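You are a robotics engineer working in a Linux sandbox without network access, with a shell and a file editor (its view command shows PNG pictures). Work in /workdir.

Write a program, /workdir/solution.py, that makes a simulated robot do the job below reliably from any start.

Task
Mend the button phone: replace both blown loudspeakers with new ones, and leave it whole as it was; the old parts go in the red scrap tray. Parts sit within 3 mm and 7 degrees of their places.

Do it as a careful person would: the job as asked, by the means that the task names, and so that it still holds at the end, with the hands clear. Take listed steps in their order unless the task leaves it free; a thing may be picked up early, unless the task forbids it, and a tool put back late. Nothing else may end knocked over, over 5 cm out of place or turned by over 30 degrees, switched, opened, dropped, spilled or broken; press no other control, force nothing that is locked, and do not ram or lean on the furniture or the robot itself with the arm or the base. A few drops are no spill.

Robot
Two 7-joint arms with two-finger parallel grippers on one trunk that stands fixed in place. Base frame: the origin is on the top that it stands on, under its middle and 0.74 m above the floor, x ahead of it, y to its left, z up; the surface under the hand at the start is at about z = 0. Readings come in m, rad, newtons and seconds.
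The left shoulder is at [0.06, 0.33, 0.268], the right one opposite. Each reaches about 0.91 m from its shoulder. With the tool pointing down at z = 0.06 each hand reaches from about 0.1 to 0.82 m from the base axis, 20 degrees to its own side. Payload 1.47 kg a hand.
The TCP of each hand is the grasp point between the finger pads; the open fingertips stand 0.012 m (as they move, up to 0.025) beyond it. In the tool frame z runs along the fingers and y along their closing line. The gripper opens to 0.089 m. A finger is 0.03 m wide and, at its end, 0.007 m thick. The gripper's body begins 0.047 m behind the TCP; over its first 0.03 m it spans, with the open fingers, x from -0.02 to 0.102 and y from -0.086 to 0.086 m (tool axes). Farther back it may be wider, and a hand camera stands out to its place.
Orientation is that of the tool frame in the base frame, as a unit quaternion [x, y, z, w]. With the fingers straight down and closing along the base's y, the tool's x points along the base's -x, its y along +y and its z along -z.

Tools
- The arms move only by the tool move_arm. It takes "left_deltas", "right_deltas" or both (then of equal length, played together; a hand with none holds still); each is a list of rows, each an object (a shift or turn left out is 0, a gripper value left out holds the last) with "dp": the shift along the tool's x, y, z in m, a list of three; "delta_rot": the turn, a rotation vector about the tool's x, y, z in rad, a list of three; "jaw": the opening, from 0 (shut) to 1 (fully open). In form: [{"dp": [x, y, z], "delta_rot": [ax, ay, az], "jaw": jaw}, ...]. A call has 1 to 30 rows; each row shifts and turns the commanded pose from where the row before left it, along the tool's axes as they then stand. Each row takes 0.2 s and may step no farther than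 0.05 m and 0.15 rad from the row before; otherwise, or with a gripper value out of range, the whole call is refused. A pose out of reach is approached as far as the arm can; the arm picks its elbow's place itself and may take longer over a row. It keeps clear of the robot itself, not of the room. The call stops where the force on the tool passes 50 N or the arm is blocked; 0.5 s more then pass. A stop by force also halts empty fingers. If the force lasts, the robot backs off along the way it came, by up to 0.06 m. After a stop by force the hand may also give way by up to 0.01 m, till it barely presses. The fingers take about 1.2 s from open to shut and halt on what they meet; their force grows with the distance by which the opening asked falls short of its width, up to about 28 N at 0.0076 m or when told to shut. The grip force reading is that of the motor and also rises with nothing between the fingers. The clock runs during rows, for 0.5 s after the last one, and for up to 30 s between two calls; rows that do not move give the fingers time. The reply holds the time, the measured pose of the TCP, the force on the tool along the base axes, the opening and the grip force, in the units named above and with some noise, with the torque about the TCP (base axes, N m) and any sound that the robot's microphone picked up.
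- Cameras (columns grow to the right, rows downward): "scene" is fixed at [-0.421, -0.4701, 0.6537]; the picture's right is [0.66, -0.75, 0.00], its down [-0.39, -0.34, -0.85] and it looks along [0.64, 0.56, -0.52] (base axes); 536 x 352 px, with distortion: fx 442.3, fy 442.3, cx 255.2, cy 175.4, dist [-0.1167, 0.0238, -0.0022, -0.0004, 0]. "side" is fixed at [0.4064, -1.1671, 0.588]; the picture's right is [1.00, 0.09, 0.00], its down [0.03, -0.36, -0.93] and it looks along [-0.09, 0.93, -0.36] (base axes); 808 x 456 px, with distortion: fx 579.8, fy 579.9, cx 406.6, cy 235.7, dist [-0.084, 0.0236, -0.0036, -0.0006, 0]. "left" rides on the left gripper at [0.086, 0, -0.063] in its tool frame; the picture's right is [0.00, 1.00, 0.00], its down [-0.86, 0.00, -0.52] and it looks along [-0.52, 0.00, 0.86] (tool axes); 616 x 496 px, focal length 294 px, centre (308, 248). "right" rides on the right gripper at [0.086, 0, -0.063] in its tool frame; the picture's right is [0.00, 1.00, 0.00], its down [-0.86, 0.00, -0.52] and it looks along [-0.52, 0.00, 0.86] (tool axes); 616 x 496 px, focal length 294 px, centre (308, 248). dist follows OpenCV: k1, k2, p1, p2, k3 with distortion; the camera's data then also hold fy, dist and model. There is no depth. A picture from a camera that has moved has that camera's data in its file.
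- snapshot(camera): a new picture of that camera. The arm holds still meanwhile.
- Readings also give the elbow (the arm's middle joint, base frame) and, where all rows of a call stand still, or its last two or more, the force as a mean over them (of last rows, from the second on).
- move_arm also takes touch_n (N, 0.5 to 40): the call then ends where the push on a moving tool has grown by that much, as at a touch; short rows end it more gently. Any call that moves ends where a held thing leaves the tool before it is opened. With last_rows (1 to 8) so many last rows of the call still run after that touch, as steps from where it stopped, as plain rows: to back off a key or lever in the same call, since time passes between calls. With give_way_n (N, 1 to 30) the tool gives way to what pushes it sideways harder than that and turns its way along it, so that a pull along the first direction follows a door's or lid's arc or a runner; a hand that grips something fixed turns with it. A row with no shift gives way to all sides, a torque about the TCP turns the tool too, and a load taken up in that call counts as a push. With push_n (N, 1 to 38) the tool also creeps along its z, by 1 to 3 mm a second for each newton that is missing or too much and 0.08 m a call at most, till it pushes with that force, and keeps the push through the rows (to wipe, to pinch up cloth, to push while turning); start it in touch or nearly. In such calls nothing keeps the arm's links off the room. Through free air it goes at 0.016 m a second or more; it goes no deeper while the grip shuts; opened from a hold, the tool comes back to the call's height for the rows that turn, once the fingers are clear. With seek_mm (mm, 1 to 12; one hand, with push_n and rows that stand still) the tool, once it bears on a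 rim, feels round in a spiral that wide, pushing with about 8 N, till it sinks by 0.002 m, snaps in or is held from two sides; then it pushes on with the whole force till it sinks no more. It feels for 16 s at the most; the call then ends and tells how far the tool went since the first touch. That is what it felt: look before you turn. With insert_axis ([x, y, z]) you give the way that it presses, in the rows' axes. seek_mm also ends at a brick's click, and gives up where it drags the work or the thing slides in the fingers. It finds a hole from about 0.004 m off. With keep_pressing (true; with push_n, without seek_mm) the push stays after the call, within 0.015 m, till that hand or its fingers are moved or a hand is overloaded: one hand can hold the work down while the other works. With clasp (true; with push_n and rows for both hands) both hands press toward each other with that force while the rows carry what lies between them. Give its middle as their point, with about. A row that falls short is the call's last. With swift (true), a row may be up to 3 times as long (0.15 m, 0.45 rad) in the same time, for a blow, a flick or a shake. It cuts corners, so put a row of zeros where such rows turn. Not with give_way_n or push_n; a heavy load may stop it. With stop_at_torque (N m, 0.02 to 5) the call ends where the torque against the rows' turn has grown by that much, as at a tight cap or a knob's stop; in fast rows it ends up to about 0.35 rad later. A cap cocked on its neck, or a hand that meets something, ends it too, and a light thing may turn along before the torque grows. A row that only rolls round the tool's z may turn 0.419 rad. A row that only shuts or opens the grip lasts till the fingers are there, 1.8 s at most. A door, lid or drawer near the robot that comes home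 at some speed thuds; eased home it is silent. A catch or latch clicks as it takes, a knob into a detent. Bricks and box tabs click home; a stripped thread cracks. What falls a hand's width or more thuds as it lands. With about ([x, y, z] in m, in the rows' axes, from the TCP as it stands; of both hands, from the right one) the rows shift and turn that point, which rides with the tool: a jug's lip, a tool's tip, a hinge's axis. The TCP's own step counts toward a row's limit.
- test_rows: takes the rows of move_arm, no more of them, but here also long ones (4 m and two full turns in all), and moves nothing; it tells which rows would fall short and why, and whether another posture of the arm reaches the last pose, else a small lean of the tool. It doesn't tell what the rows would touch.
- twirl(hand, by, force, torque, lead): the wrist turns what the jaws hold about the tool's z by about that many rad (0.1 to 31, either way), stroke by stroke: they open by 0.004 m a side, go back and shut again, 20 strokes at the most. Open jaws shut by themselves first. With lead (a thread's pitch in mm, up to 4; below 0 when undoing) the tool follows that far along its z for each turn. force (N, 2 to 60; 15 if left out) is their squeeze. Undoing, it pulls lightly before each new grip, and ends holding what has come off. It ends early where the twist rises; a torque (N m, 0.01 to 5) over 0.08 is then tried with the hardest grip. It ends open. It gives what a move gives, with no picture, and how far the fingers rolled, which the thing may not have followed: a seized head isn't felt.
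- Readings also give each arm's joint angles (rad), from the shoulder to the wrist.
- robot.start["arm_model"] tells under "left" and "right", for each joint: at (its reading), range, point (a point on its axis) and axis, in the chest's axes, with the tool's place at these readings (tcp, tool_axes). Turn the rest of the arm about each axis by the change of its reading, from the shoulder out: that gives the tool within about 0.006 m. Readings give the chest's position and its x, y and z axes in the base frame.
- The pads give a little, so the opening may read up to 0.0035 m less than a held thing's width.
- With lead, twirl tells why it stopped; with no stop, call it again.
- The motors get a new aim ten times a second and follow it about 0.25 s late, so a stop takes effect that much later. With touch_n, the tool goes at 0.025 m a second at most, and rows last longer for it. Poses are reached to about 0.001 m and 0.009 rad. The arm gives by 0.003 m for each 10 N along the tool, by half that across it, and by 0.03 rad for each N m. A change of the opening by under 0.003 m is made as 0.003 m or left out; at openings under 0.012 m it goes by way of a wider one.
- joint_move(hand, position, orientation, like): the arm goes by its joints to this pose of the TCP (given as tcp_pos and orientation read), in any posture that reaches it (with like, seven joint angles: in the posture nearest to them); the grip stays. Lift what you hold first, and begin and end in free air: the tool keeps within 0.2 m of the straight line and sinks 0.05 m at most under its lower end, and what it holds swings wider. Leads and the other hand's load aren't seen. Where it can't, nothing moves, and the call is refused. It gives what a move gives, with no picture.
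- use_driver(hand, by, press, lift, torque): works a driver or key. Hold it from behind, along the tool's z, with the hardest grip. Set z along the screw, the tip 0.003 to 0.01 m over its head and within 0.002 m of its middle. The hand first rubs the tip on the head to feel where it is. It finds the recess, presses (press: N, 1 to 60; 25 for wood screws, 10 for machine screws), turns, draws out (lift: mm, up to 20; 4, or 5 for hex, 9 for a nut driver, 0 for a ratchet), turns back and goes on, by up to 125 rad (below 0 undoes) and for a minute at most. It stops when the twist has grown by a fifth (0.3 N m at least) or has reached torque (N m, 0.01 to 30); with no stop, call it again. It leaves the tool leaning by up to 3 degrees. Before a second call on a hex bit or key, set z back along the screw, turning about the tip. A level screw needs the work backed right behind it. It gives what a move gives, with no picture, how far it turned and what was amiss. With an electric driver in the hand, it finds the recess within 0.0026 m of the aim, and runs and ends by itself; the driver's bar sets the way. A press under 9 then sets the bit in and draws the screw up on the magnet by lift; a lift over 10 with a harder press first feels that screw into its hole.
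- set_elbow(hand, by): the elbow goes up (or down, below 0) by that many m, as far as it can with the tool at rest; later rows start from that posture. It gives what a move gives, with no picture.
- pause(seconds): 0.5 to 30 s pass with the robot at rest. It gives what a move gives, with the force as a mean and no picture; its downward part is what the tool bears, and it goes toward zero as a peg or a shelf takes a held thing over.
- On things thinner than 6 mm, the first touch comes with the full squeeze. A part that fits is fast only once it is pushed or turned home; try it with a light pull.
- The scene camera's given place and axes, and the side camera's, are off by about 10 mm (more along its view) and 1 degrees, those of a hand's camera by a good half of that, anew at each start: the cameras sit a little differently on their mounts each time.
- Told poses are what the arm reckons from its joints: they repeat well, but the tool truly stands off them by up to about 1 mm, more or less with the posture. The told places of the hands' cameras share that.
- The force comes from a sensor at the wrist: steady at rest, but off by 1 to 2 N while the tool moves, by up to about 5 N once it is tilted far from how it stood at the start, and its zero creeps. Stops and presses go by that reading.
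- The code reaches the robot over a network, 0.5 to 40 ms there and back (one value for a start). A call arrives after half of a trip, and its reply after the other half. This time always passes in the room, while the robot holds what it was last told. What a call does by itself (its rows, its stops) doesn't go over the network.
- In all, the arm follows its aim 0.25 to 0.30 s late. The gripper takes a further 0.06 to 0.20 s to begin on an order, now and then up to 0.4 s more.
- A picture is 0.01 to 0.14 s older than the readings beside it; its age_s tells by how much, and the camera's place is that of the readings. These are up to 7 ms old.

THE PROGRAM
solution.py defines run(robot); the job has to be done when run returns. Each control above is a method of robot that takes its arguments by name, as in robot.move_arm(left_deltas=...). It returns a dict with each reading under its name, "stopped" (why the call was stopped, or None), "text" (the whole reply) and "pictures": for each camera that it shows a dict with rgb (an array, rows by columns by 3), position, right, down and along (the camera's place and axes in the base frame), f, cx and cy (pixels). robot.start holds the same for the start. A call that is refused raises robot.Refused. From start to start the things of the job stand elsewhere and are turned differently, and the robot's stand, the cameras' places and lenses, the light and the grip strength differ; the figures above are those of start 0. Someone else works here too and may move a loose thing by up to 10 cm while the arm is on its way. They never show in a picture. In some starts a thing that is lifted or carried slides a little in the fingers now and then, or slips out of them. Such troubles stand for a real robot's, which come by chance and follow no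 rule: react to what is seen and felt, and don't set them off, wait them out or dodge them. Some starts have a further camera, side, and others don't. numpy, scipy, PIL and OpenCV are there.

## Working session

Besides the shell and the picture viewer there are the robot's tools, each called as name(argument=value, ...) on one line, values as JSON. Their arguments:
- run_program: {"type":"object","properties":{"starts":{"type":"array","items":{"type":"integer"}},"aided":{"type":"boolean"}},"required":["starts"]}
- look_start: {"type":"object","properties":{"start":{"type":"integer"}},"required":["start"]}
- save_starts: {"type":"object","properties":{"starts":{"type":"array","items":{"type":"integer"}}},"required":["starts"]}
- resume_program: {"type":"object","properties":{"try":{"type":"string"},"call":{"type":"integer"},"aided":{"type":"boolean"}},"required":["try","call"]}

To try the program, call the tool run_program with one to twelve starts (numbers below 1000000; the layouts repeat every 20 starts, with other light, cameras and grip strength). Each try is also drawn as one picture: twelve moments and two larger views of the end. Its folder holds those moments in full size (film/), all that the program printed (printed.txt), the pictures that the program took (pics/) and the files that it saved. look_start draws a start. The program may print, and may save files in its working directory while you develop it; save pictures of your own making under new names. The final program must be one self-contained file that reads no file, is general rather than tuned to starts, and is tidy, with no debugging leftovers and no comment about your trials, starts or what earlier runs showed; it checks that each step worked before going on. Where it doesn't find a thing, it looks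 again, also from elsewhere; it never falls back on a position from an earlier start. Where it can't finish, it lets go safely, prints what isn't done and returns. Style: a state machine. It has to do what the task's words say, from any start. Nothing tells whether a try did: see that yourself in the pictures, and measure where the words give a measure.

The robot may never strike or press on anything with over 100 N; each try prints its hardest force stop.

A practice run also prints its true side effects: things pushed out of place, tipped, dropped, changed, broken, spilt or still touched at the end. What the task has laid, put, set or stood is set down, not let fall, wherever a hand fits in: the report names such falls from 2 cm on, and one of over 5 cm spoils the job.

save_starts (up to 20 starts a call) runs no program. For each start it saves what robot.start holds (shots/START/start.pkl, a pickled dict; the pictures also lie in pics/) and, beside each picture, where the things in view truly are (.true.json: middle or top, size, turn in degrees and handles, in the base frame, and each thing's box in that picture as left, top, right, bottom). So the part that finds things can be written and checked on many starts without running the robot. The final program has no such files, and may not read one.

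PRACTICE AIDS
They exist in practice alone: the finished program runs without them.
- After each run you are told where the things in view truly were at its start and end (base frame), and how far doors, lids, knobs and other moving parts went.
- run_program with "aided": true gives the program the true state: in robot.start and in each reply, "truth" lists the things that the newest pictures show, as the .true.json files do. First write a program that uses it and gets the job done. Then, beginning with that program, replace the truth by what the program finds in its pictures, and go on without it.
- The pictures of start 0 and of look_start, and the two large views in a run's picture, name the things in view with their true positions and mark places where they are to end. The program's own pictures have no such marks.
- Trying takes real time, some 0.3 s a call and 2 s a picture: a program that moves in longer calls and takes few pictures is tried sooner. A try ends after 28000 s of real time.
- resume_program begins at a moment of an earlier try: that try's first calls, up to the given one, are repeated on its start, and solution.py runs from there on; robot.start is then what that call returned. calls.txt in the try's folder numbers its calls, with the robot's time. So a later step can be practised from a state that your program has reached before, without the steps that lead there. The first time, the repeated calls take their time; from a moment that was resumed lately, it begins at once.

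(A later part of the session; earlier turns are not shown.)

```bash
cd /workdir; sed -n 1,340p src/g_job.py
```

```text
# ---------------------------------------------------------------- the job

ASIDE, SCRAP, HOME = "lay aside", "scrap", "fit"
HIGH, HOVER = 0.36, 0.105       # heights of the TCP: above the leaflet, above all parts
CARRY = 0.052                   # height of the underside of a carried part
CLOSED_TOP, TRAY_FLOOR = 0.0457, 0.004
GROUNDS = (0, 0.008, 0.016, 0.028)      # bench, spares board, jig, the phone's circuit board
LOOKOUTS = ((0.29, 0.18), (0.38, 0.05), (0.24, 0.02), (0.36, 0.32))     # on either side
LOOKOUT_HEIGHT = 0.45
PATIENCE = 7                    # troubles in one step before the job is given up
PRESSES = (24, 32, 40)          # forces with which a cover is pressed, one after the other
UPSIDE_DOWN = frame(turn=(np.pi, 0, 0))
PROBES = np.array([(0, 0), (0, 0), (1, 0), (-1, 0), (0, 1), (0, -1), (2, 0), (-2, 0),
                   (1, 1), (-1, -1), (1, -1), (-1, 1)]) * 0.0008
FINGERPRINTS = np.vstack([rectangle((-0.017, 0.017), span, 0.002)
                          for span in ((0.016, 0.029), (-0.029, -0.016))])
HAND = np.vstack([rectangle((-0.03, 0.04), (-0.086, 0.086), 0.03),
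                  rectangle((0.04, 0.11), (-0.05, 0.05), 0.03)])


@dataclass(frozen=True)
class Kind:
    """How a kind of part is gripped and fitted."""
    model: Model
    sunk: float             # its top in the phone, below the top of the closed phone
    bite: float             # how far the fingertips reach below its top
    rim: float              # how much too high it may stand when it misses its place
    slack: float            # how much too high it may stand when it has found its place
    handles: tuple = (0,)   # where along its length it can be gripped, the best first
    catch: float = None     # where it is pressed to snap in, below its top


COVER = Kind(BACK_COVER, sunk=0.0, bite=0.011, rim=0.011, slack=0.003,
             handles=(0, 0.035, -0.035), catch=0.0)
INNER = Kind(INNER_COVER, sunk=0.0036, bite=0.0085, rim=0.01, slack=0.0028,
             handles=(SEAT, -SEAT), catch=0.011)
CELL = Kind(BATTERY, sunk=0.0038, bite=0.007, rim=0.011, slack=0.0013, handles=(0, 0.015, -0.015))
NEW = Kind(NEW_SPEAKER, sunk=0.0077, bite=0.0058, rim=0.003, slack=0.001)
BLOWN = Kind(BLOWN_SPEAKER, sunk=0.0077, bite=0.0058, rim=0.003, slack=0.001)


@dataclass(eq=False)
class Part:
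    name: str
    kind: Kind
    home: np.ndarray        # its place in the phone
    pose: np.ndarray        # where it was last seen or put

    @property
    def model(self):
        return self.kind.model

    @property
    def at_home(self):
        return gap(self.pose, self.home)[0] < 0.004


@dataclass
class Step:
    goal: str
    part: Part
    arm: Arm
    troubles: int = 0
    failed: list = field(default_factory=list)      # tool poses that came to nothing


class Job:
    """The state machine.  Each state is a method that returns the next state."""

    def __init__(self, robot):
        self.robot = robot
        self.arms = [Arm(robot, "left"), Arm(robot, "right")]
        self.main = self.arm = None     # the arm that works on the phone; the one now at work
        self.phone = self.tray = self.bench = None
        self.parts, self.steps, self.troubles = [], [], 0
        self.in_hand = None             # pose of the held part in the tool frame
        self.view = None

    def run(self):
        state = self.survey
        while state:
            try:
                state = state()
            except (Trouble, self.robot.Refused) as trouble:
                print(f"trouble: {trouble}")
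                state = self.after_trouble()

    @property
    def step(self):
        return self.steps[0]

    @property
    def part(self):
        return self.step.part

    # ------------------------------------------------------------ states

    def survey(self):
        """Finds the phone, the tray and the new loudspeakers from above."""
        self.arm, views, speakers = None, [], []
        for arm in self.arms:
            arm.move(at_height(arm.aim, HIGH))
        for arm in sorted(self.arms, key=lambda arm: arm.sign * arm.aim[1, 3]):
            self.go_to_lookout(arm, LOOKOUTS[0])
        for lookout in LOOKOUTS:
            for arm in self.arms:
                if lookout != LOOKOUTS[0]:
                    self.take_over(arm)
                    self.go_to_lookout(arm, lookout)
                for view in arm.looks_past_fingers():
                    views.append(view)
                    if self.phone is None:
                        self.phone = first(BACK_COVER.find(view, view.camera, 0.45, [CLOSED_TOP]))
                    if self.tray is None:
                        self.tray = first(TRAY.find(view, view.camera, 0.45, [TRAY.height / 2]))
                    if len(speakers) < 2:
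                        found = NEW_SPEAKER.find(view, view.camera, 0.45, [NEW_SPEAKER.height])
                        speakers = list(distinct(speakers + on_bench(view, found), 0.035))
            if self.phone is not None and self.tray is not None and len(speakers) >= 2:
                self.bench = Bench(views, self.phone)
                self.main = self.arms[0] if self.phone[1, 3] > 0 else self.arms[1]
                return partial(self.plan, speakers[:2])
        raise Trouble("the phone, the tray or a new loudspeaker is not to be seen")

    def plan(self, speakers):
        """Measures the phone, and lists the steps."""
        self.take_over(self.main)
        self.phone = self.calibrate(self.phone)

        def part(name, kind, along=0.0, pose=None):
            home = self.phone @ frame((along, 0, -kind.sunk))
            return Part(name, kind, home, home if pose is None else pose)

        layers = [part("back cover", COVER), part("battery", CELL), part("inner cover", INNER)]
        blown = [part("blown loudspeaker", BLOWN, along) for along in (SEAT, -SEAT)]
        new = [part("new loudspeaker", NEW, along, pose)
               for along, pose in zip((SEAT, -SEAT), speakers)]
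        self.parts = layers + blown + new
        self.steps = [Step(goal, part, self.main)
                      for goal, parts in ((ASIDE, layers), (SCRAP, blown), (HOME, new + layers[::-1]))
                      for part in parts]
        return self.locate

    def locate(self):
        """Looks at the part from close above, and seeks it if it has gone."""
        part = self.part
        self.take_over(self.step.arm)
        if not self.arm.calibrated:
            self.calibrate(self.parts[0].pose)
        for _ in range(4):
            above = first(pose for pose in self.grips() if self.can_grip(pose))
            if above is None:
                return self.change_hands
            expected = part.pose
            self.hover(expected, heading_and_lean(above))
            seen = self.recognise(part, self.view)
            if seen is None:
                self.step.failed.append(above)
            part.pose = self.seek(part) if seen is None else seen
            if seen is not None and apart(seen, expected) < 0.025:
                return self.grip
        raise Trouble(f"the {part.name} is not where it seemed to be")

    def change_hands(self):
        """Leaves a part that this arm cannot reach to the other one."""
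        step = self.step
        if step.arm is not self.main:
            self.steps.pop(0)
            raise Trouble(f"neither hand reaches the {step.part.name}")
        self.steps.insert(0, Step(ASIDE, step.part, self.other(step.arm)))
        return self.locate

    def grip(self):
        """Takes the part and lifts it."""
        part, arm = self.part, self.arm
        grip = first(pose for pose in self.grips(self.view) if self.can_grip(pose))
        if grip is None:
            return self.change_hands
        self.step.failed.append(grip)
        arm.move(at_height(grip, max(HOVER, grip[2, 3] + 0.03)),
                 shifted(grip, (part.kind.bite + 0.014) * UP), opening=part.model.width + 0.012)
        askew = part.model.round and max(tilt_of(part.pose), tilt_of(grip)) > 0.2
        if arm.feel(grip, force=4, step=0.003):
            least_bite = -0.002 if askew or part.kind is BLOWN else 0.0035
            if part.kind.bite - (arm.pose[2, 3] - grip[2, 3]) < least_bite:
                raise Trouble(f"the fingers met something beside the {part.name}")
            arm.move(shifted(arm.aim, 0.001 * UP))
        arm.set_opening(0)
        if not self.fingers_on(part):
            arm.set_opening(part.model.width + 0.012)
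            raise Trouble(f"the fingers missed the {part.name}")
        self.step.failed.pop()
        self.in_hand = self.centred(part, inverse(arm.pose) @ part.pose)
        arm.move(shifted(arm.aim, 0.016 * UP), step=0.004)
        self.carry(part.pose)
        return self.grip_anew if askew and self.step.goal == HOME else self.delivery

    def delivery(self):
        return {ASIDE: self.lay_aside, SCRAP: self.scrap, HOME: self.insert}[self.step.goal]

    def grip_anew(self):
        """Has the held part laid down flat, to be taken again from there."""
        if self.step.goal != ASIDE:
            self.steps.insert(0, Step(ASIDE, self.part, self.arm))
        return self.lay_aside

    def lay_aside(self):
        place = first(pose for pose in self.free_places() if self.can_put(pose))
        if place is None:
            raise Trouble(f"there is no room for the {self.part.name}")
        self.step.failed.append(place)
        self.carry(place)
        self.look_at_grip()
        self.set_down(place)
        return self.next_step

    def scrap(self):
        """Sets the part down in the tray, and sees that it lies there."""
        for _ in range(4):
            place = first(pose for pose in self.tray_places() if self.can_put(pose))
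            if place is None:
                self.step.arm = self.other(self.arm)
                self.steps.insert(0, Step(ASIDE, self.part, self.arm))
                return self.lay_aside
            self.carry(place)
            shift = self.find_tray()
            if np.linalg.norm(shift) < 0.02:
                break
        else:
            raise Trouble("the tray is not where it seemed to be")
        place = shifted(place, shift)
        self.step.failed.append(place)
        self.carry(place)
        self.set_down(place)
        view = self.arm.look()
        around = view.shows(is_red, apply(place, disc(0, 0.02, None).outline)).mean()
        within = view.shows(is_red, apply(place, disc(0, 0.004, None).outline)).mean()
        if around < 0.5 or within > 0.7:
            raise Trouble(f"the {self.part.name} does not lie in the tray")
        return self.next_step

    def insert(self):
        """Lowers the part into its place by feel, and lets go."""
        part, arm = self.part, self.arm
        home = self.turned_for_reach(part.home) if part.model.round else part.home
        self.carry(home)
        for count, offset in enumerate(PROBES):
            if count % 4 == 0:
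                self.look_at_grip()
                if tilt_of(self.in_hand) > 0.15 or self.depth_of_bite() < 0.003:
                    self.step.troubles += 1
                    return self.grip_anew
            target = home @ frame((*offset, 0)) @ inverse(self.in_hand)
            clear = shifted(target, (part.kind.rim + 0.002) * UP)
            arm.move(clear, step=0.01)
            met = arm.feel(shifted(target, -0.004 * UP))
            self.check_grip()
            if met and (arm.pose @ self.in_hand)[2, 3] - home[2, 3] < part.kind.slack:
                part.pose = part.home
                self.let_go()
                return self.inspect if part.kind.catch is None else self.press
            arm.move(clear, step=0.01)
        raise Trouble(f"the {part.name} does not go into its place")

    def press(self):
        """Presses a cover in its middle with the fingertips till it snaps in."""
        part, arm = self.part, self.arm
        if not self.lies_at_home(part.kind.slack):
            raise Trouble(f"the {part.name} lies askew on the phone")
        down = hand_pose(part.home[:3, 3], heading_and_lean(arm.aim)[0])
        down = shifted(down, (fingertip(0.02) - part.kind.catch) * UP)
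        arm.move(shifted(down, 0.03 * UP), shifted(down, 0.007 * UP), opening=0.02, rest=3)
        for force in PRESSES:
            arm.feel(shifted(down, -0.02 * UP), force, step=0.0008)
            if arm.heard("snap"):
                break
        arm.move(shifted(down, 0.02 * UP), step=0.01)
        return self.inspect

    def inspect(self):
        if not self.lies_at_home(0.0008):
            raise Trouble(f"the {self.part.name} is not home")
        return self.next_step

    def next_step(self):
        step = self.steps.pop(0)
        print(f"done: {step.goal} the {step.part.name}")
        return self.locate if self.steps else self.withdraw

    def after_trouble(self):
        counter = self.step if self.steps else self
        counter.troubles += 1
        if counter.troubles > PATIENCE:
            return self.give_up
        return self.recover if self.steps else self.survey

    def recover(self):
        """Gets the hand free, and takes the step up again."""
        arm = self.arm
        if self.in_hand is not None:
            self.part.pose = arm.pose @ self.in_hand
            if self.fingers_on(self.part):
                self.carry(self.part.pose)
                return self.grip_anew if self.step.goal == HOME else self.delivery
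            self.in_hand = None
            self.part.pose = self.fallen(self.part.pose)
        self.rise()
        return self.locate

    def give_up(self):
        """Sets down what is held, and tells what is left."""
        for step in self.steps:
            print(f"NOT DONE: {step.goal} the {step.part.name}")
        if not self.steps:
            print("NOT DONE: the phone was not opened")
        with suppress(Trouble, self.robot.Refused):
            if self.in_hand is not None:
                self.arm.feel(at_height(self.arm.aim, 0.015), step=0.002)
                self.let_go()
        return self.withdraw

    def withdraw(self):
        with suppress(Trouble, self.robot.Refused):
            if self.arm:
                self.arm.move(at_height(self.arm.aim, max(self.arm.aim[2, 3], 0.25)))
        return None

    # ------------------------------------------------------------ moving about

    def other(self, arm):
        return self.arms[arm is self.arms[0]]

    def go_to_lookout(self, arm, lookout):
        if arm.aim[2, 3] < HIGH - 0.01:
            arm.move(at_height(arm.aim, HIGH))
        arm.swing(overlook(lookout[0], arm.sign * lookout[1], LOOKOUT_HEIGHT))

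    def take_over(self, arm):
        """Gives this arm the bench; the other one waits high up on its own side."""
        if arm is self.arm:
```

```bash
cd /workdir; sed -n 340,660p src/g_job.py; cat dev_hooks.py; cat mk.sh
```

```text
        if arm is self.arm:
            return
        idle = self.other(arm)
        busy = [pose for pose in (self.phone, self.tray) if pose is not None]
        for azimuth, radius in ((0, 0.3), (0.3, 0.35), (0.6, 0.38)):
            azimuth *= idle.sign
            spot = idle.shoulder + radius * np.array([np.cos(azimuth), np.sin(azimuth)])
            rest = hand_pose((*spot, HIGH), azimuth - idle.sign * 2.3)
            if all(apart(rest, pose) > 0.33 for pose in busy):
                break
        idle.move(at_height(idle.aim, HIGH))
        idle.swing(rest)
        self.arm = arm
        arm.move(at_height(arm.aim, HIGH))
        arm.swing(hand_pose((0.3, arm.sign * 0.08, HIGH), -arm.sign * np.pi / 2))

    def route(self, target):
        """The way to a pose: first up, then across, then down."""
        height = max(self.arm.aim[2, 3], target[2, 3])
        if self.in_hand is None:
            height = max(height, HOVER)
        return at_height(self.arm.aim, height), at_height(target, height), target

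    def rise(self):
        self.arm.move(at_height(self.arm.aim, max(self.arm.aim[2, 3], HOVER)))

    def hover(self, pose, attitude):
        """Looks at a pose from close above, with this heading and lean of the tool."""
        above = hand_pose(pose[:3, 3], *attitude) @ frame((0, 0, -0.07))
        above = at_height(above, max(above[2, 3], 0.09))
        self.arm.move(*self.route(above), opening=0.07, rest=1)
        self.view = self.arm.look()

    def holding_pose(self, place, height=None):
        """The tool's pose at which the held part is at this place, its underside at height."""
        model = self.part.model
        level = levelled(place)
        held = self.in_hand
        if model.round or tilt_of(held) > 0.15:
            held = UPSIDE_DOWN @ levelled(UPSIDE_DOWN @ held)
        if height is not None:
            level = at_height(level, height + model.height)
        return level @ inverse(held)

    def carry(self, place):
        self.arm.move(*self.route(self.holding_pose(place, CARRY)), step=0.03, rest=1)
        self.check_grip()

    def set_down(self, place):
        """Lowers the held part till it stands, and lets go."""
        part, arm = self.part, self.arm
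        target = self.holding_pose(place)
        droop = part.model.length / 2 * np.sin(tilt_of(target @ self.in_hand))
        met = (arm.feel(shifted(target, (droop + 0.004) * UP), force=4, step=0.004)
               or arm.feel(shifted(target, -0.012 * UP)))
        self.check_grip()
        if not met or arm.pose[2, 3] - target[2, 3] > droop + 0.005:
            raise Trouble(f"the {part.name} found no ground to stand on")
        part.pose = place
        self.let_go()

    def let_go(self):
        self.arm.move(shifted(self.arm.aim, 0.0005 * UP))
        self.arm.set_opening(min(self.arm.opening + 0.012, FULL_OPENING))
        self.in_hand = None
        self.rise()

    # ------------------------------------------------------------ choosing poses

    def grips(self, view=None):
        """Tool poses for gripping the part, the most promising first."""
        part, arm, kind = self.part, self.arm, self.part.kind
        back = frame((0, 0, -fingertip(part.model.width)))
        if part.at_home or not part.model.round:
            pose = part.pose if tilt_of(part.pose) > 0.05 else levelled(part.pose)
            grips = []
            for handle in np.roll(kind.handles, -len(self.step.failed)):
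                grip = pose @ frame((handle, 0, -kind.bite)) @ UPSIDE_DOWN @ back
                grips += sorted((grip, grip @ flat(0, 0, 0, np.pi)), key=lambda p: abs(arm.twist(p)))
            return grips
        middle = apply(part.pose, (0, 0, -part.model.height / 2))
        spot = np.append(middle[:2], part.pose[2, 3] - kind.bite)
        grips = [hand_pose(spot + 0.005 * abs(pitch) * UP, heading, (0, pitch, 0)) @ back
                 for heading in np.radians(np.arange(0, 360, 15)) for pitch in (0, -0.25, 0.25)]
        grips = [grip for grip in grips if abs(arm.twist(grip)) < WRIST_RANGE
                 and (grip[:2, 3] - spot[:2]) @ (spot[:2] - arm.shoulder) >= 0]
        return self.varied(sorted(grips, key=lambda grip: self.awkwardness(grip, view)))

    def awkwardness(self, grip, view):
        """How badly this grip on a loudspeaker suits the things around it and the arm."""
        part, arm = self.part, self.arm
        heading = heading_and_lean(grip)[0]
        ground = flat(*part.pose[:2, 3], part.pose[2, 3] - part.model.height, heading)
        crowding = max(0.02 - self.bench.room_at(apply(ground, HAND)).min(), 0) / 0.04
        cost = crowding ** 2 + 0.15 * abs(arm.twist(grip) - arm.twist(arm.aim)) + 4 * tilt_of(grip)
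        cost += 2 * sum(gap(grip, failed)[1] < 0.4 for failed in self.step.failed)
        if tilt_of(part.pose) > 0.2:
            toward_camera, toward_finger = grip[:3, :2].T @ part.pose[:3, 2]
            cost += 6 * abs(toward_finger) - (2 * toward_camera if view is None else 0)
        elif view is not None:
            cost += 6 * (1 - view.shows(is_bare, apply(ground, FINGERPRINTS)).mean())
        return cost

    @staticmethod
    def varied(poses):
        """The first few poses that differ well from each other."""
        kept = []
        for pose in poses:
            if all(gap(pose, other)[1] > (0.6 if abs(tilt_of(pose) - tilt_of(other)) < 0.1 else 0)
                   for other in kept):
                kept.append(pose)
        return kept[:14]

    def can_grip(self, grip):
        return self.arm.reaches(*self.route(grip))

    def can_put(self, place):
        return self.arm.reaches(*self.route(self.holding_pose(place, CARRY)),
                                self.holding_pose(place))

    def turned_for_reach(self, place):
        """Of a place and its half turn, the one that twists the wrist less."""
        return min((place, place @ flat(0, 0, 0, np.pi)),
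                   key=lambda pose: abs(self.arm.twist(self.holding_pose(pose))))

    def free_places(self):
        """Places on the bare bench for the held part, the handiest first."""
        model, bench = self.part.model, self.bench
        taken = np.zeros(bench.SHAPE, bool)
        for other in self.parts:
            if other is not self.part:
                taken |= bench.covered(other.pose, other.model.length + 0.02, other.model.width + 0.02)
        taken |= bench.covered(self.tray, TRAY.length + 0.02, TRAY.width + 0.02)
        for failed in self.step.failed:
            taken |= bench.covered(failed, 0.06, 0.06)
        rated, handle = [], self.handle()
        for turn in np.pi / 4 * np.arange(-2, 3):
            yaw = yaw_of(self.phone) + turn
            points = bench.bare_places(model, handle, yaw, taken)
            hand = apply(flat(0, 0, 0, yaw), (handle, 0, 0)) + points
            fair = bench.room_at(hand) > 0.09
            for arm in self.arms:
                distance = np.linalg.norm(hand[:, :2] - arm.shoulder, axis=1)
                fair &= (distance > 0.215) & (distance < (0.65 if arm in (self.arm, self.main) else 2))
            cost = np.linalg.norm(points[:, :2] - self.phone[:2, 3], axis=1) + 0.06 * abs(turn)
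            rated += [(c, *point[:2], yaw) for c, point in zip(cost[fair], points[fair])]
        places = (flat(x, y, model.height, yaw) for _, x, y, yaw in sorted(rated))
        if model.round:
            places = map(self.turned_for_reach, places)
        clear = (place for place in places if self.way_is_clear(self.holding_pose(place, CARRY)))
        return islice(distinct(clear, 0.04), 12)

    def way_is_clear(self, target):
        """Whether the hand stays off tall things on its straight way, or gets no closer to them."""
        room = [self.bench.room_at(apply(pose, HAND)).min()
                for pose in self.arm.path([target], 0.04, 0.4)[0]]
        return room[-1] > 0 and min(room) > min(room[0], 0) - 0.015

    def tray_places(self):
        """Places on the tray's floor for the held loudspeaker, the handiest first."""
        floor = at_height(self.tray, TRAY_FLOOR + self.part.model.height)
        others = [part.pose for part in self.parts if part.kind is BLOWN and part is not self.part]
        places = [floor @ frame((x, y, 0)) for y in (0, 0.012, -0.012) for x in (0.022, -0.022)]
        places = [place for place in places if all(apart(place, other) > 0.036 for other in others)
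                  and all(apart(place, failed) > 0.005 for failed in self.step.failed)]
        return [self.turned_for_reach(place @ flat(0, 0, 0, turn))
                for turn in (0, np.pi / 2) for place in places]

    # ------------------------------------------------------------ looking and feeling

    def calibrate(self, cover):
        """Measures how the camera sits on the hand by views of the back cover; returns its pose."""
        arm, views, poses = self.arm, [], []
        heading = min((yaw_of(cover), yaw_of(cover) + np.pi),
                      key=lambda heading: abs(wrap(heading - arm.azimuth(cover))))
        for along, roll, pitch in ((0, 0, 0), (0, 1.1, 0), (0, -1.1, 0), (0, 0, 0.45),
                                   (0.03, 0, 0), (-0.03, 0, 0)):
            target = hand_pose(cover[:3, 3], heading + roll, (0, pitch, 0)) @ frame((along, 0, -0.075))
            if abs(arm.twist(target)) > WRIST_RANGE or not arm.reaches(*self.route(target)):
                continue
            arm.move(*self.route(target), opening=FULL_OPENING, rest=1)
            view = arm.look()
            near = [flat(0, 0, 0, yaw_of(cover) + turn) for turn in (-0.07, 0, 0.07)]
            pose = first(BACK_COVER.find(view, cover, 0.05, list(cover[2, 3] + 0.007 * np.arange(-2, 3)), near))
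            if pose is not None:
                views.append(view)
                poses.append(pose)
                cover = flat(*pose[:2, 3], cover[2, 3], yaw_of(pose))
        if len(views) < 4:
            raise Trouble("the back cover could not be seen from enough sides")
        arm.calibrated = True
        pose = fit_mount(BACK_COVER, views, poses)
        return levelled(pose)

    def recognise(self, part, view, span=0.13):
        """The part's pose if the view shows it within span of where it was, or None."""
        model = part.model
        if part.kind is BLOWN and part.at_home and not self.step.troubles:
            return part.home
        tops = self.phone[2, 3] - CLOSED_TOP + model.height + np.array(GROUNDS)
        found = [] if part.kind is BLOWN else model.confirm(view, [part.pose])
        found = found or model.find(view, part.pose, span, list(tops))
        if part.kind is BLOWN:
            found = [view.along_sight(pose, self.fallen(view.along_sight(pose, tops[-1]))[2, 3])
                     for pose in found]
        elif part.kind is NEW:
            found = [view.settled(pose, tops, 0.0035 * (tilt_of(pose) < 0.1)) for pose in found]
        twins = [other.pose for other in self.parts if other.kind is part.kind and other is not part]
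        found = [pose for pose in found if all(apart(pose, twin) > 0.015 for twin in twins)]
        return min(found, key=lambda pose: apart(pose, part.pose), default=None)

    def fallen(self, pose):
        """Where the part would lie if it fell straight down from this pose."""
        along, across = abs(apply(inverse(self.phone), pose[:3, 3])[:2])
        on_phone = along < BACK_COVER.length / 2 and across < BACK_COVER.width / 2
        return at_height(levelled(pose), GROUNDS[-1 if on_phone else 0] + self.part.model.height)

    def overviews(self):
        """Yields views from above: first from over the hand's place, then from the lookouts."""
        arm = self.arm
        for height in (0.2, 0.33):
            above = at_height(arm.aim, height)
            if arm.reaches(above):
                arm.move(above, rest=1)
                yield arm.look()
        for x, y in LOOKOUTS:
            for side in (1, -1):
                self.go_to_lookout(arm, (x, side * min(y, 0.15)))
                yield arm.look()

    def seek(self, part):
        for view in self.overviews():
            pose = self.recognise(part, view, 0.25)
            if pose is not None:
                return pose
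        raise Trouble(f"the {part.name} is not to be seen")

    def find_tray(self):
        """Looks where the tray stands now; returns how it has shifted, with what lies in it."""
        for view in chain([self.arm.look()], self.overviews()):
            pose = first(TRAY.find(view, self.tray, 0.15))
            if pose is not None:
                shift = (pose - self.tray)[:3, 3]
                for part in self.parts:
                    if apart(part.pose, self.tray) < TRAY.width / 2 and np.linalg.norm(shift) > 0.02:
                        part.pose = shifted(part.pose, shift)
                self.tray = pose
                return shift
        raise Trouble("the tray is not to be seen")

    def lies_at_home(self, slack):
        """Looks whether the part lies in its place, at most slack too high at any point."""
        part = self.part
        self.hover(part.home, (heading_and_lean(self.arm.aim)[0], (0, 0, 0)))
        pose = first(part.model.confirm(self.view, [part.home]))
        if pose is None:
            return False
        if part.model.round:
            pose = self.view.settled(pose, [part.home[2, 3]], 0.003)
        part.pose, off = pose, inverse(part.home) @ pose
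        rise = off[2, 3] + max(tilt_of(off) - 0.01, 0) * part.model.length
        return np.linalg.norm(off[:2, 3]) < 0.0015 and rise < slack

    def fingers_on(self, part):
        return abs(self.arm.opening - part.model.width) < 0.004

    def check_grip(self):
        if not self.fingers_on(self.part):
            raise Trouble(f"the {self.part.name} has slipped out")

    @staticmethod
    def centred(part, in_hand):
        """The pose in the hand after the fingers have squared the part between them."""
        held = UPSIDE_DOWN @ in_hand
        pitch = np.arctan2(held[0, 2], held[2, 2])
        turn = 0 if part.model.round or held[0, 0] > 0 else np.pi
        return UPSIDE_DOWN @ frame((held[0, 3], 0, held[2, 3]), (0, pitch, 0)) @ flat(0, 0, 0, turn)

    def handle(self):
        """Where along its length the held part is gripped."""
        return apply(inverse(self.in_hand), (0, 0, fingertip(self.arm.opening)))[0]

    def depth_of_bite(self):
        return fingertip(self.arm.opening) - apply(self.in_hand, (self.handle(), 0, 0))[2]

    def look_at_grip(self):
        """Measures how the held part sits between the fingers."""
        if self.part.kind is BLOWN:
            return
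        model, view = self.part.model, self.arm.look()
        held = view.tool @ self.in_hand
        pose = first(model.confirm(view, [held], GRIPPED, shown=0.8))
        if pose is None:
            handle = frame((self.handle(), 0, 0))
            guesses = [held @ handle @ frame((x, 0, z), (0, pitch, 0)) @ inverse(handle)
                       for x in np.arange(-0.009, 0.01, 0.003) for z in (0, -0.003)
                       for pitch in (0, -0.15, 0.15)]
            pose = first(model.confirm(view, guesses, GRIPPED, shown=0.7))
        if pose is not None:
            if model.round:
                pose = view.settled(pose, [held[2, 3]], 0.002)
            self.in_hand = inverse(view.tool) @ pose


def on_bench(view, poses):
    """Those of the loudspeakers that the view shows with bench around them, at its height."""
    ring = disc(0, 0.024, None).outline
    poses = [pose for pose in poses if view.shows(is_bench, pose[:3, 3] + ring).mean() > 0.45]
    return [view.along_sight(pose, NEW_SPEAKER.height + 0.004) for pose in poses]


def run(robot):
    Job(robot).run()

# ---- development only
import pickle as _pk, time as _time
np.set_printoptions(suppress=True,linewidth=200,precision=1)
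_n=[0]; _J=[None]; _T=[None]
_print=print
def print(*a):
    with open('log.txt','a') as f: _print(*a,file=f)
def _sh(p): return np.r_[p[:3,3]*1e3,np.degrees(turn_of(flat(0,0,0,-yaw_of(p))@p)[:2]),np.degrees(yaw_of(p))]
def _look(self):
    r=self.robot.snapshot(camera=self.side); picture=r["pictures"][self.side]
    _n[0]+=1; J=_J[0]
    ok,buf=cv2.imencode('.png',np.asarray(picture['rgb'])[:,:,::-1])
    d={'pic':{k:v for k,v in picture.items() if k!='rgb'},'png':buf,'pose':self.pose,'mount':self.mount.copy(),'opening':self.opening,'side':self.side,'truth':r.get('truth'),
       'in_hand':J.in_hand,'part':J.steps[0].part.name if J.steps else None,'ppose':J.steps[0].part.pose if J.steps else None,'phone':J.phone}
    _pk.dump(d,open('v%03d.pkl'%_n[0],'wb'))
    tr=[(t['centre'],t['yaw'],t['tilt']) for t in r.get('truth') or [] if J.steps and J.part.name in t['name'] and 'centre' in t]
    print(f'      look v{_n[0]:03d}',tr or '')
    return View(picture,self.pose[:3,3],self.mount)
Arm.look=_look
_send=Arm.send
def _s(self,rows,**o):
    r=_send(self,rows,**o); t=self.reading['text']
    ex=[l[:160] for l in t.split('\n') if l.startswith('heard') or 'reach' in l]
    if r or ex or o: print('      ',self.reading['t'],o or '',(r or '').replace('the force on the tool changed by as much as was asked; the commanded pose now lies on the row\'s line, as far along as the tool got','touch').replace('stopped in ','')[:200],ex or '',self.pose[:3,3]*1e3,self.read('contact_force'),self.opening)
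    return r
Arm.send=_s
_reach=Arm.reaches
def _r(self,*t):
    ok=_reach(self,*t)
    if not ok: print('      no reach',self.side,t[-1][:3,3]*1e3,round(np.degrees(heading_and_lean(t[-1])[0])),round(tilt_of(t[-1]),2))
    return ok
Arm.reaches=_r
def _wrap(name,after=None):
    f=getattr(Job,name)
    def g(self,*a,**k):
        _J[0]=self
        if after is None: print(f"{(self.arm or self.arms[0]).reading['t']:.0f}s {name}",self.part.name if self.steps else '',self.arm.side if self.arm else '')
        r=f(self,*a,**k)
        if after: print('   ',name,after(self,r,*a))
        return r
    setattr(Job,name,g)
for _k in 'survey plan locate change_hands grip grip_anew lay_aside scrap insert press inspect recover give_up withdraw seek'.split(): _wrap(_k)
_wrap('calibrate',lambda s,r,*a:(_sh(r),_sh(inverse(CAMERA_MOUNT)@s.arm.mount)))
_wrap('recognise',lambda s,r,*a:None if r is None else (_sh(r),'home' if s.part.at_home else '',_sh(inverse(s.part.home)@r) if s.part.at_home else ''))
_wrap('look_at_grip',lambda s,r,*a:_sh(UPSIDE_DOWN@s.in_hand))
_wrap('find_tray',lambda s,r,*a:_sh(s.tray))
_wrap('lies_at_home',lambda s,r,*a:(r,_sh(inverse(s.part.home)@s.part.pose)))
_wrap('set_down',lambda s,r,*a:_sh(a[0]))
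_cg=Job.check_grip
def _c(self):
    if self.arm.reading['stopped'] and self.step.goal==HOME: print('       off home',_sh(inverse(self.part.home)@self.arm.pose@self.in_hand))
    _cg(self)
Job.check_grip=_c
_ns=Job.next_step
def _next(self):
    r=_ns(self); n=[0]
    st={k:v for k,v in self.__dict__.items() if k not in('robot','arms','main','arm','parts','steps','bench','view')}
    st['arms']=[{k:v for k,v in a.__dict__.items() if k not in('robot','reading')} for a in self.arms]
    ix=lambda a:self.arms.index(a)
    st['main'],st['arm']=ix(self.main),ix(self.arm)
    st['parts']=[dict(p.__dict__,kind=[k for k in 'COVER INNER CELL NEW BLOWN'.split() if globals()[k] is p.kind][0]) for p in self.parts]
    st['steps']=[(s.goal,self.parts.index(s.part),ix(s.arm)) for s in self.steps]
    st['bench']={k:v for k,v in self.bench.__dict__.items() if k not in ('views','points')}
    _pk.dump(st,open('state%04d.pkl'%(10*self.arm.reading['t']),'wb'))
    return r
Job.next_step=_next
def _restore(J,f):
    st=_pk.load(open(f,'rb'))
    for a,d in zip(J.arms,st.pop('arms')): a.__dict__.update(d)
    J.main,J.arm=J.arms[st.pop('main')],J.arms[st.pop('arm')]
    J.parts=[Part(**dict(p,kind=globals()[p['kind']])) for p in st.pop('parts')]
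    J.steps=[Step(g,J.parts[p],J.arms[a]) for g,p,a in st.pop('steps')]
    J.bench=Bench.__new__(Bench); J.bench.__dict__.update(st.pop('bench'))
    J.bench.points=np.dstack([np.dstack(np.indices(Bench.SHAPE))*Bench.CELL+Bench.CORNER,np.zeros(Bench.SHAPE)])
    J.__dict__.update(st); J.survey=J.locate
RESUME=None
def run(robot):
    J=Job(robot); t0=_time.time()
    if RESUME: _restore(J,RESUME)
    try: J.run()
    finally:
        L=open('log.txt').read().split('\n')
        _print(f"real {_time.time()-t0:.0f}s; done {sum(l.startswith('done') for l in L)};",[l[:90] for l in L if l.startswith(('trouble','NOT'))][:12])
#!/bin/sh
cd /workdir
python - "$@" <<'P'
import glob,sys
s='\n\n'.join(open(f).read().rstrip('\n')+'\n' for f in sorted(glob.glob('src/[a-z]_*.py')))
for extra in sys.argv[1:]: s+=open(extra).read()
open('solution.py','w').write(s); compile(s,'solution.py','exec'); print(len(s.split('\n')),'lines')
P
```

```bash
cd /workdir; ls runs; ls runs/018_start2 | head -30; awk '/^2[0-9][0-9]s|^3[0-9][0-9]s/{p=1} p' runs/018_start2/log.txt | cut -c1-220 | sed -n 1,60p
```

```text
002_start0
003_start0
004_start0
005_start0
006_start0
007_start0
008_start0
009_start0
010_start0
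010_start1
010_start18
010_start3
011_start18
012_start16
013_start0
013_start1
013_start10
013_start11
013_start2
013_start3
013_start4
013_start5
013_start6
013_start7
013_start8
013_start9
014_start12
014_start13
014_start14
014_start15
014_start16
014_start17
014_start18
014_start19
015_start0
016_start0
017_start1
017_start3
017_start5
017_start7
018_start16
018_start19
018_start2
018_start3
018_start5
018_start8
calls.txt
film
film.png
log.txt
pics
printed.txt
solution.py
state0656.pkl
state0851.pkl
state1053.pkl
state1282.pkl
state1522.pkl
state1830.pkl
state2009.pkl
state2193.pkl
state2375.pkl
state2561.pkl
state2742.pkl
state2924.pkl
state3103.pkl
state3281.pkl
state3459.pkl
state3824.pkl
v001.pkl
v002.pkl
v003.pkl
v004.pkl
v005.pkl
v006.pkl
v007.pkl
201s locate new loudspeaker left
      look v028 [([0.277, 0.018, 0.009], -166.0, 29), ([0.337, 0.189, 0.005], -98.0, 0)]
    recognise (array([276.6,  20.1,  14.6,  -0.3, -28.2, -90. ]), '', '')
203s grip new loudspeaker left
       206.1 {'touch_n': 4}   [276.9  17.7  34.4] [0.2, -0.1, 0.6] 0.0346
210s grip_anew new loudspeaker left
210s lay_aside new loudspeaker left
      look v029 [([0.277, 0.018, 0.057], -166.0, 29), ([0.337, 0.189, 0.005], -98.0, 0)]
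    look_at_grip [ -3.1   0.  -19.8  -0.1 -30.2  -0. ]
       214.5 {'touch_n': 4}   [276.   16.6  39. ] [0.1, 0.1, 0.6] 0.0216
       216.5 {'touch_n': 3.0} row 7 (left hand): touch  [276.   16.6  34.5] [-0.3, 0.1, 0.9] 0.0216
    set_down [276.   20.   10.    0.    0.  -89.9]
done: lay aside the new loudspeaker
219s locate new loudspeaker left
      look v030 [([0.276, 0.017, 0.009], -169.0, 31), ([0.337, 0.189, 0.005], -98.0, 0)]
    recognise (array([276. ,  18.3,  16.9,  -0.5, -31. , -89.9]), '', '')
221s grip new loudspeaker left
       224.4 {'touch_n': 4}   [276.4  15.3  37.1] [0.1, 0.2, 0.5] 0.0335
228s grip_anew new loudspeaker left
228s lay_aside new loudspeaker left
      look v031 [([0.276, 0.019, 0.055], -167.0, 31), ([0.337, 0.189, 0.005], -98.0, 0)]
    look_at_grip [ -5.3  -0.1 -23.2  -0.2 -32.1  -0. ]
       232.5 {'touch_n': 4}   [275.9  15.1  43.6] [0.2, 0.3, 0.5] 0.0216
       234.7 {'touch_n': 3.0} row 9 (left hand): touch  [276.1  15.2  37.1] [-0.2, 0.6, 0.7] 0.0216
    set_down [276.   20.   10.    0.    0.  -89.9]
done: lay aside the new loudspeaker
238s locate new loudspeaker left
      look v032 [([0.276, 0.017, 0.009], -168.0, 31), ([0.337, 0.189, 0.005], -98.0, 0)]
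    recognise (array([276.3,  19.1,  15.5,  -0.1, -31.1, -90.2]), '', '')
240s grip new loudspeaker left
       242.6 {'touch_n': 4}   [276.6  16.3  35.6] [0.3, 0.2, 0.4] 0.0346
247s grip_anew new loudspeaker left
247s lay_aside new loudspeaker left
      look v033 [([0.276, 0.019, 0.056], -167.0, 32), ([0.337, 0.189, 0.005], -98.0, 0)]
    look_at_grip [ -3.1   0.1 -20.   -0.5 -32.7  -0. ]
       251.1 {'touch_n': 4}   [276.3  17.3  40.7] [0.3, 0.1, 0.2] 0.0216
       253.2 {'touch_n': 3.0} row 8 (left hand): touch  [276.1  17.5  35.6] [0.3, 0.2, 0.7] 0.0216
    set_down [276.   20.   10.    0.    0.  -89.9]
done: lay aside the new loudspeaker
256s locate new loudspeaker left
      look v034 [([0.276, 0.018, 0.009], -168.0, 29), ([0.337, 0.189, 0.005], -98.0, 0)]
    recognise (array([276.5,  19.4,  16.2,   0.1, -28.8, -90. ]), '', '')
258s grip new loudspeaker left
       261.4 {'touch_n': 4}   [276.4  16.6  36. ] [0.2, 0.1, 0.5] 0.0335
265s grip_anew new loudspeaker left
265s lay_aside new loudspeaker left
      look v035 [([0.276, 0.019, 0.055], -168.0, 28), ([0.337, 0.189, 0.005], -98.0, 0)]
    look_at_grip [ -4.5  -0.1 -21.9   0.4 -29.5   0. ]
       269.4 {'touch_n': 4}   [276.   16.2  41. ] [0.2, 0.2, 0.5] 0.0216
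       271.4 {'touch_n': 3.0} row 8 (left hand): touch  [276.4  16.1  36.2] [0.3, 0.2, 0.8] 0.0216
    set_down [276.   20.   10.    0.    0.  -89.9]
done: lay aside the new loudspeaker
274s locate new loudspeaker left
      look v036 [([0.276, 0.018, 0.009], -169.0, 30), ([0.337, 0.189, 0.005], -98.0, 0)]
    recognise (array([276.4,  19.7,  15. ,  -0.3, -29.3, -90. ]), '', '')
276s grip new loudspeaker left
       279.3 {'touch_n': 4}   [276.5  17.1  35.1] [0.5, 0.2, 0.5] 0.0335
284s grip_anew new loudspeaker left
284s lay_aside new loudspeaker left
      look v037 [([0.276, 0.018, 0.057], -169.0, 30), ([0.337, 0.189, 0.005], -98.0, 0)]
```

```bash
cd /workdir; cat dv.py; cat truth.py; cat tmp/p1.py
```

```text
# development helpers for vision
import pickle,glob,sys,os
sys.path.insert(0,"/workdir")
_src=''.join(open(f).read()+'\n' for f in sorted(glob.glob('/workdir/src/[a-d]_*.py')))
exec(compile(_src,'vision','exec'),globals())
from PIL import Image
MODE=os.environ.get('MODE','A')
def load(f,mount=None):
    d=pickle.load(open(f,'rb')); p=dict(d['pic'])
    if 'png' in d:
        p['rgb']=cv2.imdecode(d['png'],1)[:,:,::-1]; pos=d['pose'][:3,3]; op=d['opening']
    else:
        l=d['last']; pos=np.array(l['left_tcp_pos']); op=l['left_grip_width']
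    v=View(p,pos,(d['mount'] if 'mount' in d else CAMERA_MOUNT).copy() if mount is None else mount); v.d=d; v.name=f
    return v
def save(im,f): Image.fromarray(np.clip(np.nan_to_num(im),0,255).astype(np.uint8)).save(f)
def ortho(v,pose,L,W,res):
    u,w=np.meshgrid(np.arange(-L/2,L/2+1e-9,res),np.arange(W/2,-W/2-1e-9,-res))
    return v.colours(v.project(apply(pose,np.dstack([u,w,0*u]))))
def grid(im,L,W,res,step=0.01):
    im=np.nan_to_num(im).copy()
    for u in np.arange(-int(L/2/step)*step,L/2,step):
        c=int(round((u+L/2)/res)); im[::4,c]=(255,255,0)
    for w in np.arange(-int(W/2/step)*step,W/2,step):
        r=int(round((W/2-w)/res)); im[r,::4]=(255,255,0)
    return im
import json,glob
def truth(s):
    d={}
    for f in glob.glob(f'shots/{s}/pics/*.true.json'):
        for t in json.load(open(f))['things']:
            if 'centre' in t: d[(t['name'],tuple(t['centre']))]=t
    return [d[k] for k in sorted(d)]
if __name__=='__main__':
    for s in range(20):
        print(s,' | '.join(f"{t['name'].split()[-1][:5]} {t['centre']} {t['yaw']:.0f}"+(f" tilt{t['tilt']}" if t['tilt'] else '') for t in truth(s) if 'cover' not in t['name']))
exec(open('/workdir/dv.py').read())
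for f in 'efg': exec(open(glob.glob(f'src/{f}_*.py')[0]).read())
from truth import truth
np.set_printoptions(suppress=True,linewidth=200,precision=3)
import time
ims=[]
for s in range(20):
    run=glob.glob(f'runs/01[34]_start{s}')[0]
    V=[load(f) for f in sorted(glob.glob(run+'/v*.pkl'))]
    T=truth(s); P=lambda n:[flat(*t['centre'],np.radians(t['yaw'])) for t in T if n in t['name']]
    J=Job.__new__(Job); J.phone=at_height(P('cover')[0],.0457); J.tray=P('tray')[0]; J.bench=Bench(V,J.phone)
    J.arms=[]
    for sg in (1,-1):
        a=Arm.__new__(Arm); a.reading={'left_grip_width':.05}; a.side='left'; a.shoulder=np.array([.06,.33*sg]); J.arms.append(a)
    J.main=J.arm=J.arms[0 if J.phone[1,3]>0 else 1]
    J.parts=[Part('',k,J.phone,J.phone) for k in (COVER,CELL,INNER,NEW)]+[Part('',NEW,J.phone,p) for p in P('louds')]
    out=[]; b=J.bench
    im=np.zeros((*b.SHAPE,3),np.float32)
    for v in V:
        c=v.colours(v.project(b.points)); m=(c.max(2)>50)&(im.max(2)<1)|v.shows(is_bare,b.points); im[m]=c[m]
    im[b.bare]=im[b.bare]*.6+100; im[b.room<0]=im[b.room<0]*(1,.5,1)
    for p in J.parts[:4]:
        J.steps=[Step(ASIDE,p,J.arm)]; g=J.phone@frame((p.kind.handles[0],0,.015))@UPSIDE_DOWN; g=min((g,g@flat(0,0,0,np.pi)),key=lambda g:abs(J.arm.twist(g))); J.in_hand=inverse(g)@J.phone; J.arm.aim=g; J.arm.heading=J.arm.azimuth(g)+J.arm.twist(g); t0=time.time()
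        L=list(J.free_places()); out.append((len(L),round(time.time()-t0,1)))
        if L: p.pose=L[0]; im[b.covered(p.pose,p.model.length,p.model.width)]=(0,255,0)
    print(s,out); ims.append(im[::-1,::-1])
save(np.vstack([np.hstack(ims[i:i+5]) for i in range(0,20,5)]),'tmp/a.png')
```

```bash
cd /workdir; awk '/^29[0-9]s/{p=1} p' runs/018_start2/log.txt | cut -c1-200 | sed -n 20,110p; echo; awk '/^15[0-9]s/{p=1} p' runs/018_start2/log.txt | cut -c1-200 | sed -n 1,40p
```

```text
320s lay_aside new loudspeaker left
      look v041 [([0.277, 0.019, 0.055], -169.0, 29), ([0.337, 0.189, 0.005], -98.0, 0)]
    look_at_grip [ -2.    0.1 -19.9   0.3 -29.9   0. ]
       323.8 {'touch_n': 4}   [275.8  17.7  39.2] [0.3, 0.1, 0.2] 0.0216
       325.4 {'touch_n': 3.0} row 6 (left hand): touch  [275.8  17.7  35.9] [0.3, 0.3, 0.7] 0.0216
    set_down [276.   20.   10.    0.    0.  -89.9]
done: lay aside the new loudspeaker
328s locate new loudspeaker left
      look v042 [([0.276, 0.019, 0.009], -170.0, 28), ([0.337, 0.189, 0.005], -98.0, 0)]
    recognise (array([275.6,  19.9,  15.8,  -0. , -28.2, -89.9]), '', '')
330s grip new loudspeaker left
       333.4 {'touch_n': 4}   [275.7  17.6  35.4] [0.4, -0.1, 0.5] 0.0335
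337s grip_anew new loudspeaker left
337s lay_aside new loudspeaker left
      look v043 [([0.276, 0.019, 0.055], -170.0, 28), ([0.337, 0.189, 0.005], -98.0, 0)]
    look_at_grip [ -1.8   0.2 -19.5   0.2 -29.3   0. ]
       341.7 {'touch_n': 4}   [276.3  17.8  38.4] [0.3, 0.0, 0.5] 0.0216
       343.2 {'touch_n': 3.0} row 5 (left hand): touch  [276.2  17.9  35.3] [0.4, -0.1, 0.9] 0.0216
    set_down [276.   20.   10.    0.    0.  -89.9]
done: lay aside the new loudspeaker
346s locate new loudspeaker left
      look v044 [([0.276, 0.019, 0.009], -170.0, 27), ([0.337, 0.189, 0.005], -98.0, 0)]
    recognise (array([276.3,  18.6,  18.5,  -0.2, -28.6, -89.9]), '', '')
348s grip new loudspeaker left
       351.0 {'touch_n': 4}   [276.3  16.2  38.9] [0.5, 0.2, 0.5] 0.0335
trouble: the fingers missed the new loudspeaker
354s recover new loudspeaker left
355s locate new loudspeaker left
      look v045 [([0.276, 0.02, 0.008], -170.0, 22), ([0.337, 0.189, 0.005], -98.0, 0)]
    recognise (array([275.9,  22. ,  13.8,  -0.3, -18.8, -88.8]), '', '')
362s grip new loudspeaker left
       364.8 {'touch_n': 4}   [275.6  20.1  33.7] [0.6, 0.5, 0.5] 0.0338
373s grip_anew new loudspeaker left
373s lay_aside new loudspeaker left
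      look v046 [([0.276, 0.021, 0.057], 10.0, 21), ([0.337, 0.189, 0.005], -98.0, 0)]
    look_at_grip [  2.1   0.1 -20.   -0.1  22.1   0. ]
       377.7 {'touch_n': 4}   [275.6  22.3  37.4] [0.6, 0.3, 0.2] 0.0216
       379.6 {'touch_n': 3.0} row 7 (left hand): touch  [275.7  21.9  33.6] [0.5, 0.5, 0.7] 0.0216
    set_down [276.   20.   10.    0.    0.  -89.9]
done: lay aside the new loudspeaker
382s locate new loudspeaker left
      look v047 [([0.276, 0.024, 0.005], 11.0, 0), ([0.337, 0.189, 0.005], -98.0, 0)]
    recognise (array([275.8,  24.4,  10.1,  -0.2,  -1. , -89.6]), '', '')
385s grip new loudspeaker left
       388.4 {'touch_n': 4} row 7 (left hand): touch  [276.3  24.   32.5] [0.5, 0.4, 0.5] 0.0335
trouble: the fingers met something beside the new loudspeaker
388s recover new loudspeaker left
389s locate new loudspeaker left
      look v048 [([0.276, 0.024, 0.005], 11.0, 0), ([0.337, 0.189, 0.005], -98.0, 0)]
    recognise (array([276.2,  24.1,  10.1,   0.2,  -0.4, -89.6]), '', '')
392s grip new loudspeaker left
       401.5 {'touch_n': 4} row 7 (left hand): touch  [276.7  23.9  32.7] [0.5, 1.0, 2.3] 0.0335
trouble: the fingers met something beside the new loudspeaker
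402s recover new loudspeaker left
403s locate new loudspeaker left
      look v049 [([0.276, 0.024, 0.005], 11.0, 0), ([0.337, 0.189, 0.005], -98.0, 0)]
    recognise (array([275.9,  24.4,  10.1,   0.7,  -1.1, -89.6]), '', '')
408s grip new loudspeaker left
       411.4 {'touch_n': 4} row 7 (left hand): touch  [275.   24.7  32.4] [0.3, 1.6, 3.6] 0.0335
trouble: the fingers met something beside the new loudspeaker
411s recover new loudspeaker left
412s locate new loudspeaker left
      look v050 [([0.276, 0.024, 0.005], 11.0, 0), ([0.337, 0.189, 0.005], -98.0, 0)]
    recognise (array([276. ,  24.2,  10.1,   0.5,  -0.1, -89.6]), '', '')
416s grip new loudspeaker left
       420.0 {'touch_n': 4} row 7 (left hand): touch  [276.3  23.4  32.4] [0.6, 0.7, 3.3] 0.0335
trouble: the fingers met something beside the new loudspeaker
420s recover new loudspeaker left
421s locate new loudspeaker left
      look v051 [([0.276, 0.024, 0.005], 11.0, 0), ([0.337, 0.189, 0.005], -98.0, 0)]
    recognise (array([275.9,  24.2,  10.1,   0.4,   0.4, -89.6]), '', '')
424s grip new loudspeaker left
       427.5 {'touch_n': 4} row 7 (left hand): touch  [275.6  23.7  32.4] [0.0, 1.4, 5.0] 0.0335
trouble: the fingers met something beside the new loudspeaker
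428s recover new loudspeaker left
428s locate new loudspeaker left
      look v052 [([0.276, 0.024, 0.005], 11.0, 0), ([0.337, 0.189, 0.005], -98.0, 0)]
    recognise (array([275.6,  24.2,  10.1,   1.2,  -0.8, -89.6]), '', '')
435s grip new loudspeaker left
       438.1 {'touch_n': 4} row 7 (left hand): touch  [280.9  20.4  35.2] [0.7, 0.5, 1.3] 0.0335
trouble: the fingers missed the new loudspeaker
442s recover new loudspeaker left
442s locate new loudspeaker left
      look v053 [([0.276, 0.024, 0.005], 11.0, 0), ([0.337, 0.189, 0.005], -98.0, 0)]
    recognise (array([275.4,  24. ,  10.1,   1.5,   0. , -89.6]), '', '')
445s grip new loudspeaker left
       450.2 {'touch_n': 4} row 7 (left hand): touch  [271.5  19.3  35.5] [0.8, 0.6, 1.6] 0.0338
trouble: the fingers missed the new loudspeaker
454s give_up new loudspeaker left
NOT DONE: fit the new loudspeaker
NOT DONE: fit the new loudspeaker

152s locate new loudspeaker left
      no reach left [174.8 215.8  33.7] -60 0.0
      no reach left [174.8 215.8  33.7] -15 0.0
      no reach left [174.8 215.8  33.7] -105 0.0
      no reach left [174.8 215.8  33.7] 45 0.0
      no reach left [174.8 215.8  33.7] -150 0.0
      no reach left [174.8 215.8  33.7] 90 0.0
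      look v024 [([0.177, 0.205, 0.005], -161.0, 0), ([0.337, 0.189, 0.005], -98.0, 0)]
    recognise (array([176.9, 205.2,  10.1,  -1.2,   0.4,  60.2]), '', '')
156s grip new loudspeaker left
      no reach left [176.9 205.1  29.8] -90 0.0
      no reach left [176.9 205.1  29.8] 90 0.0
      no reach left [176.9 205.1  29.8] -135 0.0
       162.2 {'touch_n': 4}   [176.3 199.2  29.8] [0.3, -0.1, 0.5] 0.0335
171s grip_anew new loudspeaker left
171s lay_aside new loudspeaker left
      look v025 [([0.276, 0.019, 0.057], -162.0, 14), ([0.337, 0.189, 0.005], -98.0, 0)]
    look_at_grip [ -1.5  -0.1 -20.5  -0.  -15.5  -0. ]
       178.9 {'touch_n': 4}   [276.   19.2  38.2] [0.3, -0.1, 0.6] 0.022
       180.2 {'touch_n': 3.0} row 4 (left hand): touch  [275.7  19.5  36.4] [0.1, 0.0, 0.8] 0.022
    set_down [276.   20.   10.    0.    0.  -89.9]
done: lay aside the new loudspeaker
183s locate new loudspeaker left
      look v026 [([0.276, 0.019, 0.009], -164.0, 27), ([0.337, 0.189, 0.005], -98.0, 0)]
    recognise (array([275.9,  20.3,  16. ,   0.2, -27.5, -89.9]), '', '')
185s grip new loudspeaker left
       188.1 {'touch_n': 4}   [276.1  17.8  36. ] [0.1, 0.0, 0.6] 0.0335
192s grip_anew new loudspeaker left
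192s lay_aside new loudspeaker left
      look v027 [([0.277, 0.019, 0.055], -163.0, 27), ([0.337, 0.189, 0.005], -98.0, 0)]
    look_at_grip [ -2.3   0.1 -19.9   0.8 -28.3   0. ]
       196.6 {'touch_n': 4}   [276.3  17.4  39.1] [0.0, -0.1, 0.5] 0.022
       198.1 {'touch_n': 3.0} row 5 (left hand): touch  [276.1  17.2  36.1] [-0.1, 0.1, 0.8] 0.0216
    set_down [276.   20.   10.    0.    0.  -89.9]
done: lay aside the new loudspeaker
201s locate new loudspeaker left
      look v028 [([0.277, 0.018, 0.009], -166.0, 29), ([0.337, 0.189, 0.005], -98.0, 0)]
    recognise (array([276.6,  20.1,  14.6,  -0.3, -28.2, -90. ]), '', '')
203s grip new loudspeaker left
       206.1 {'touch_n': 4}   [276.9  17.7  34.4] [0.2, -0.1, 0.6] 0.0346
```

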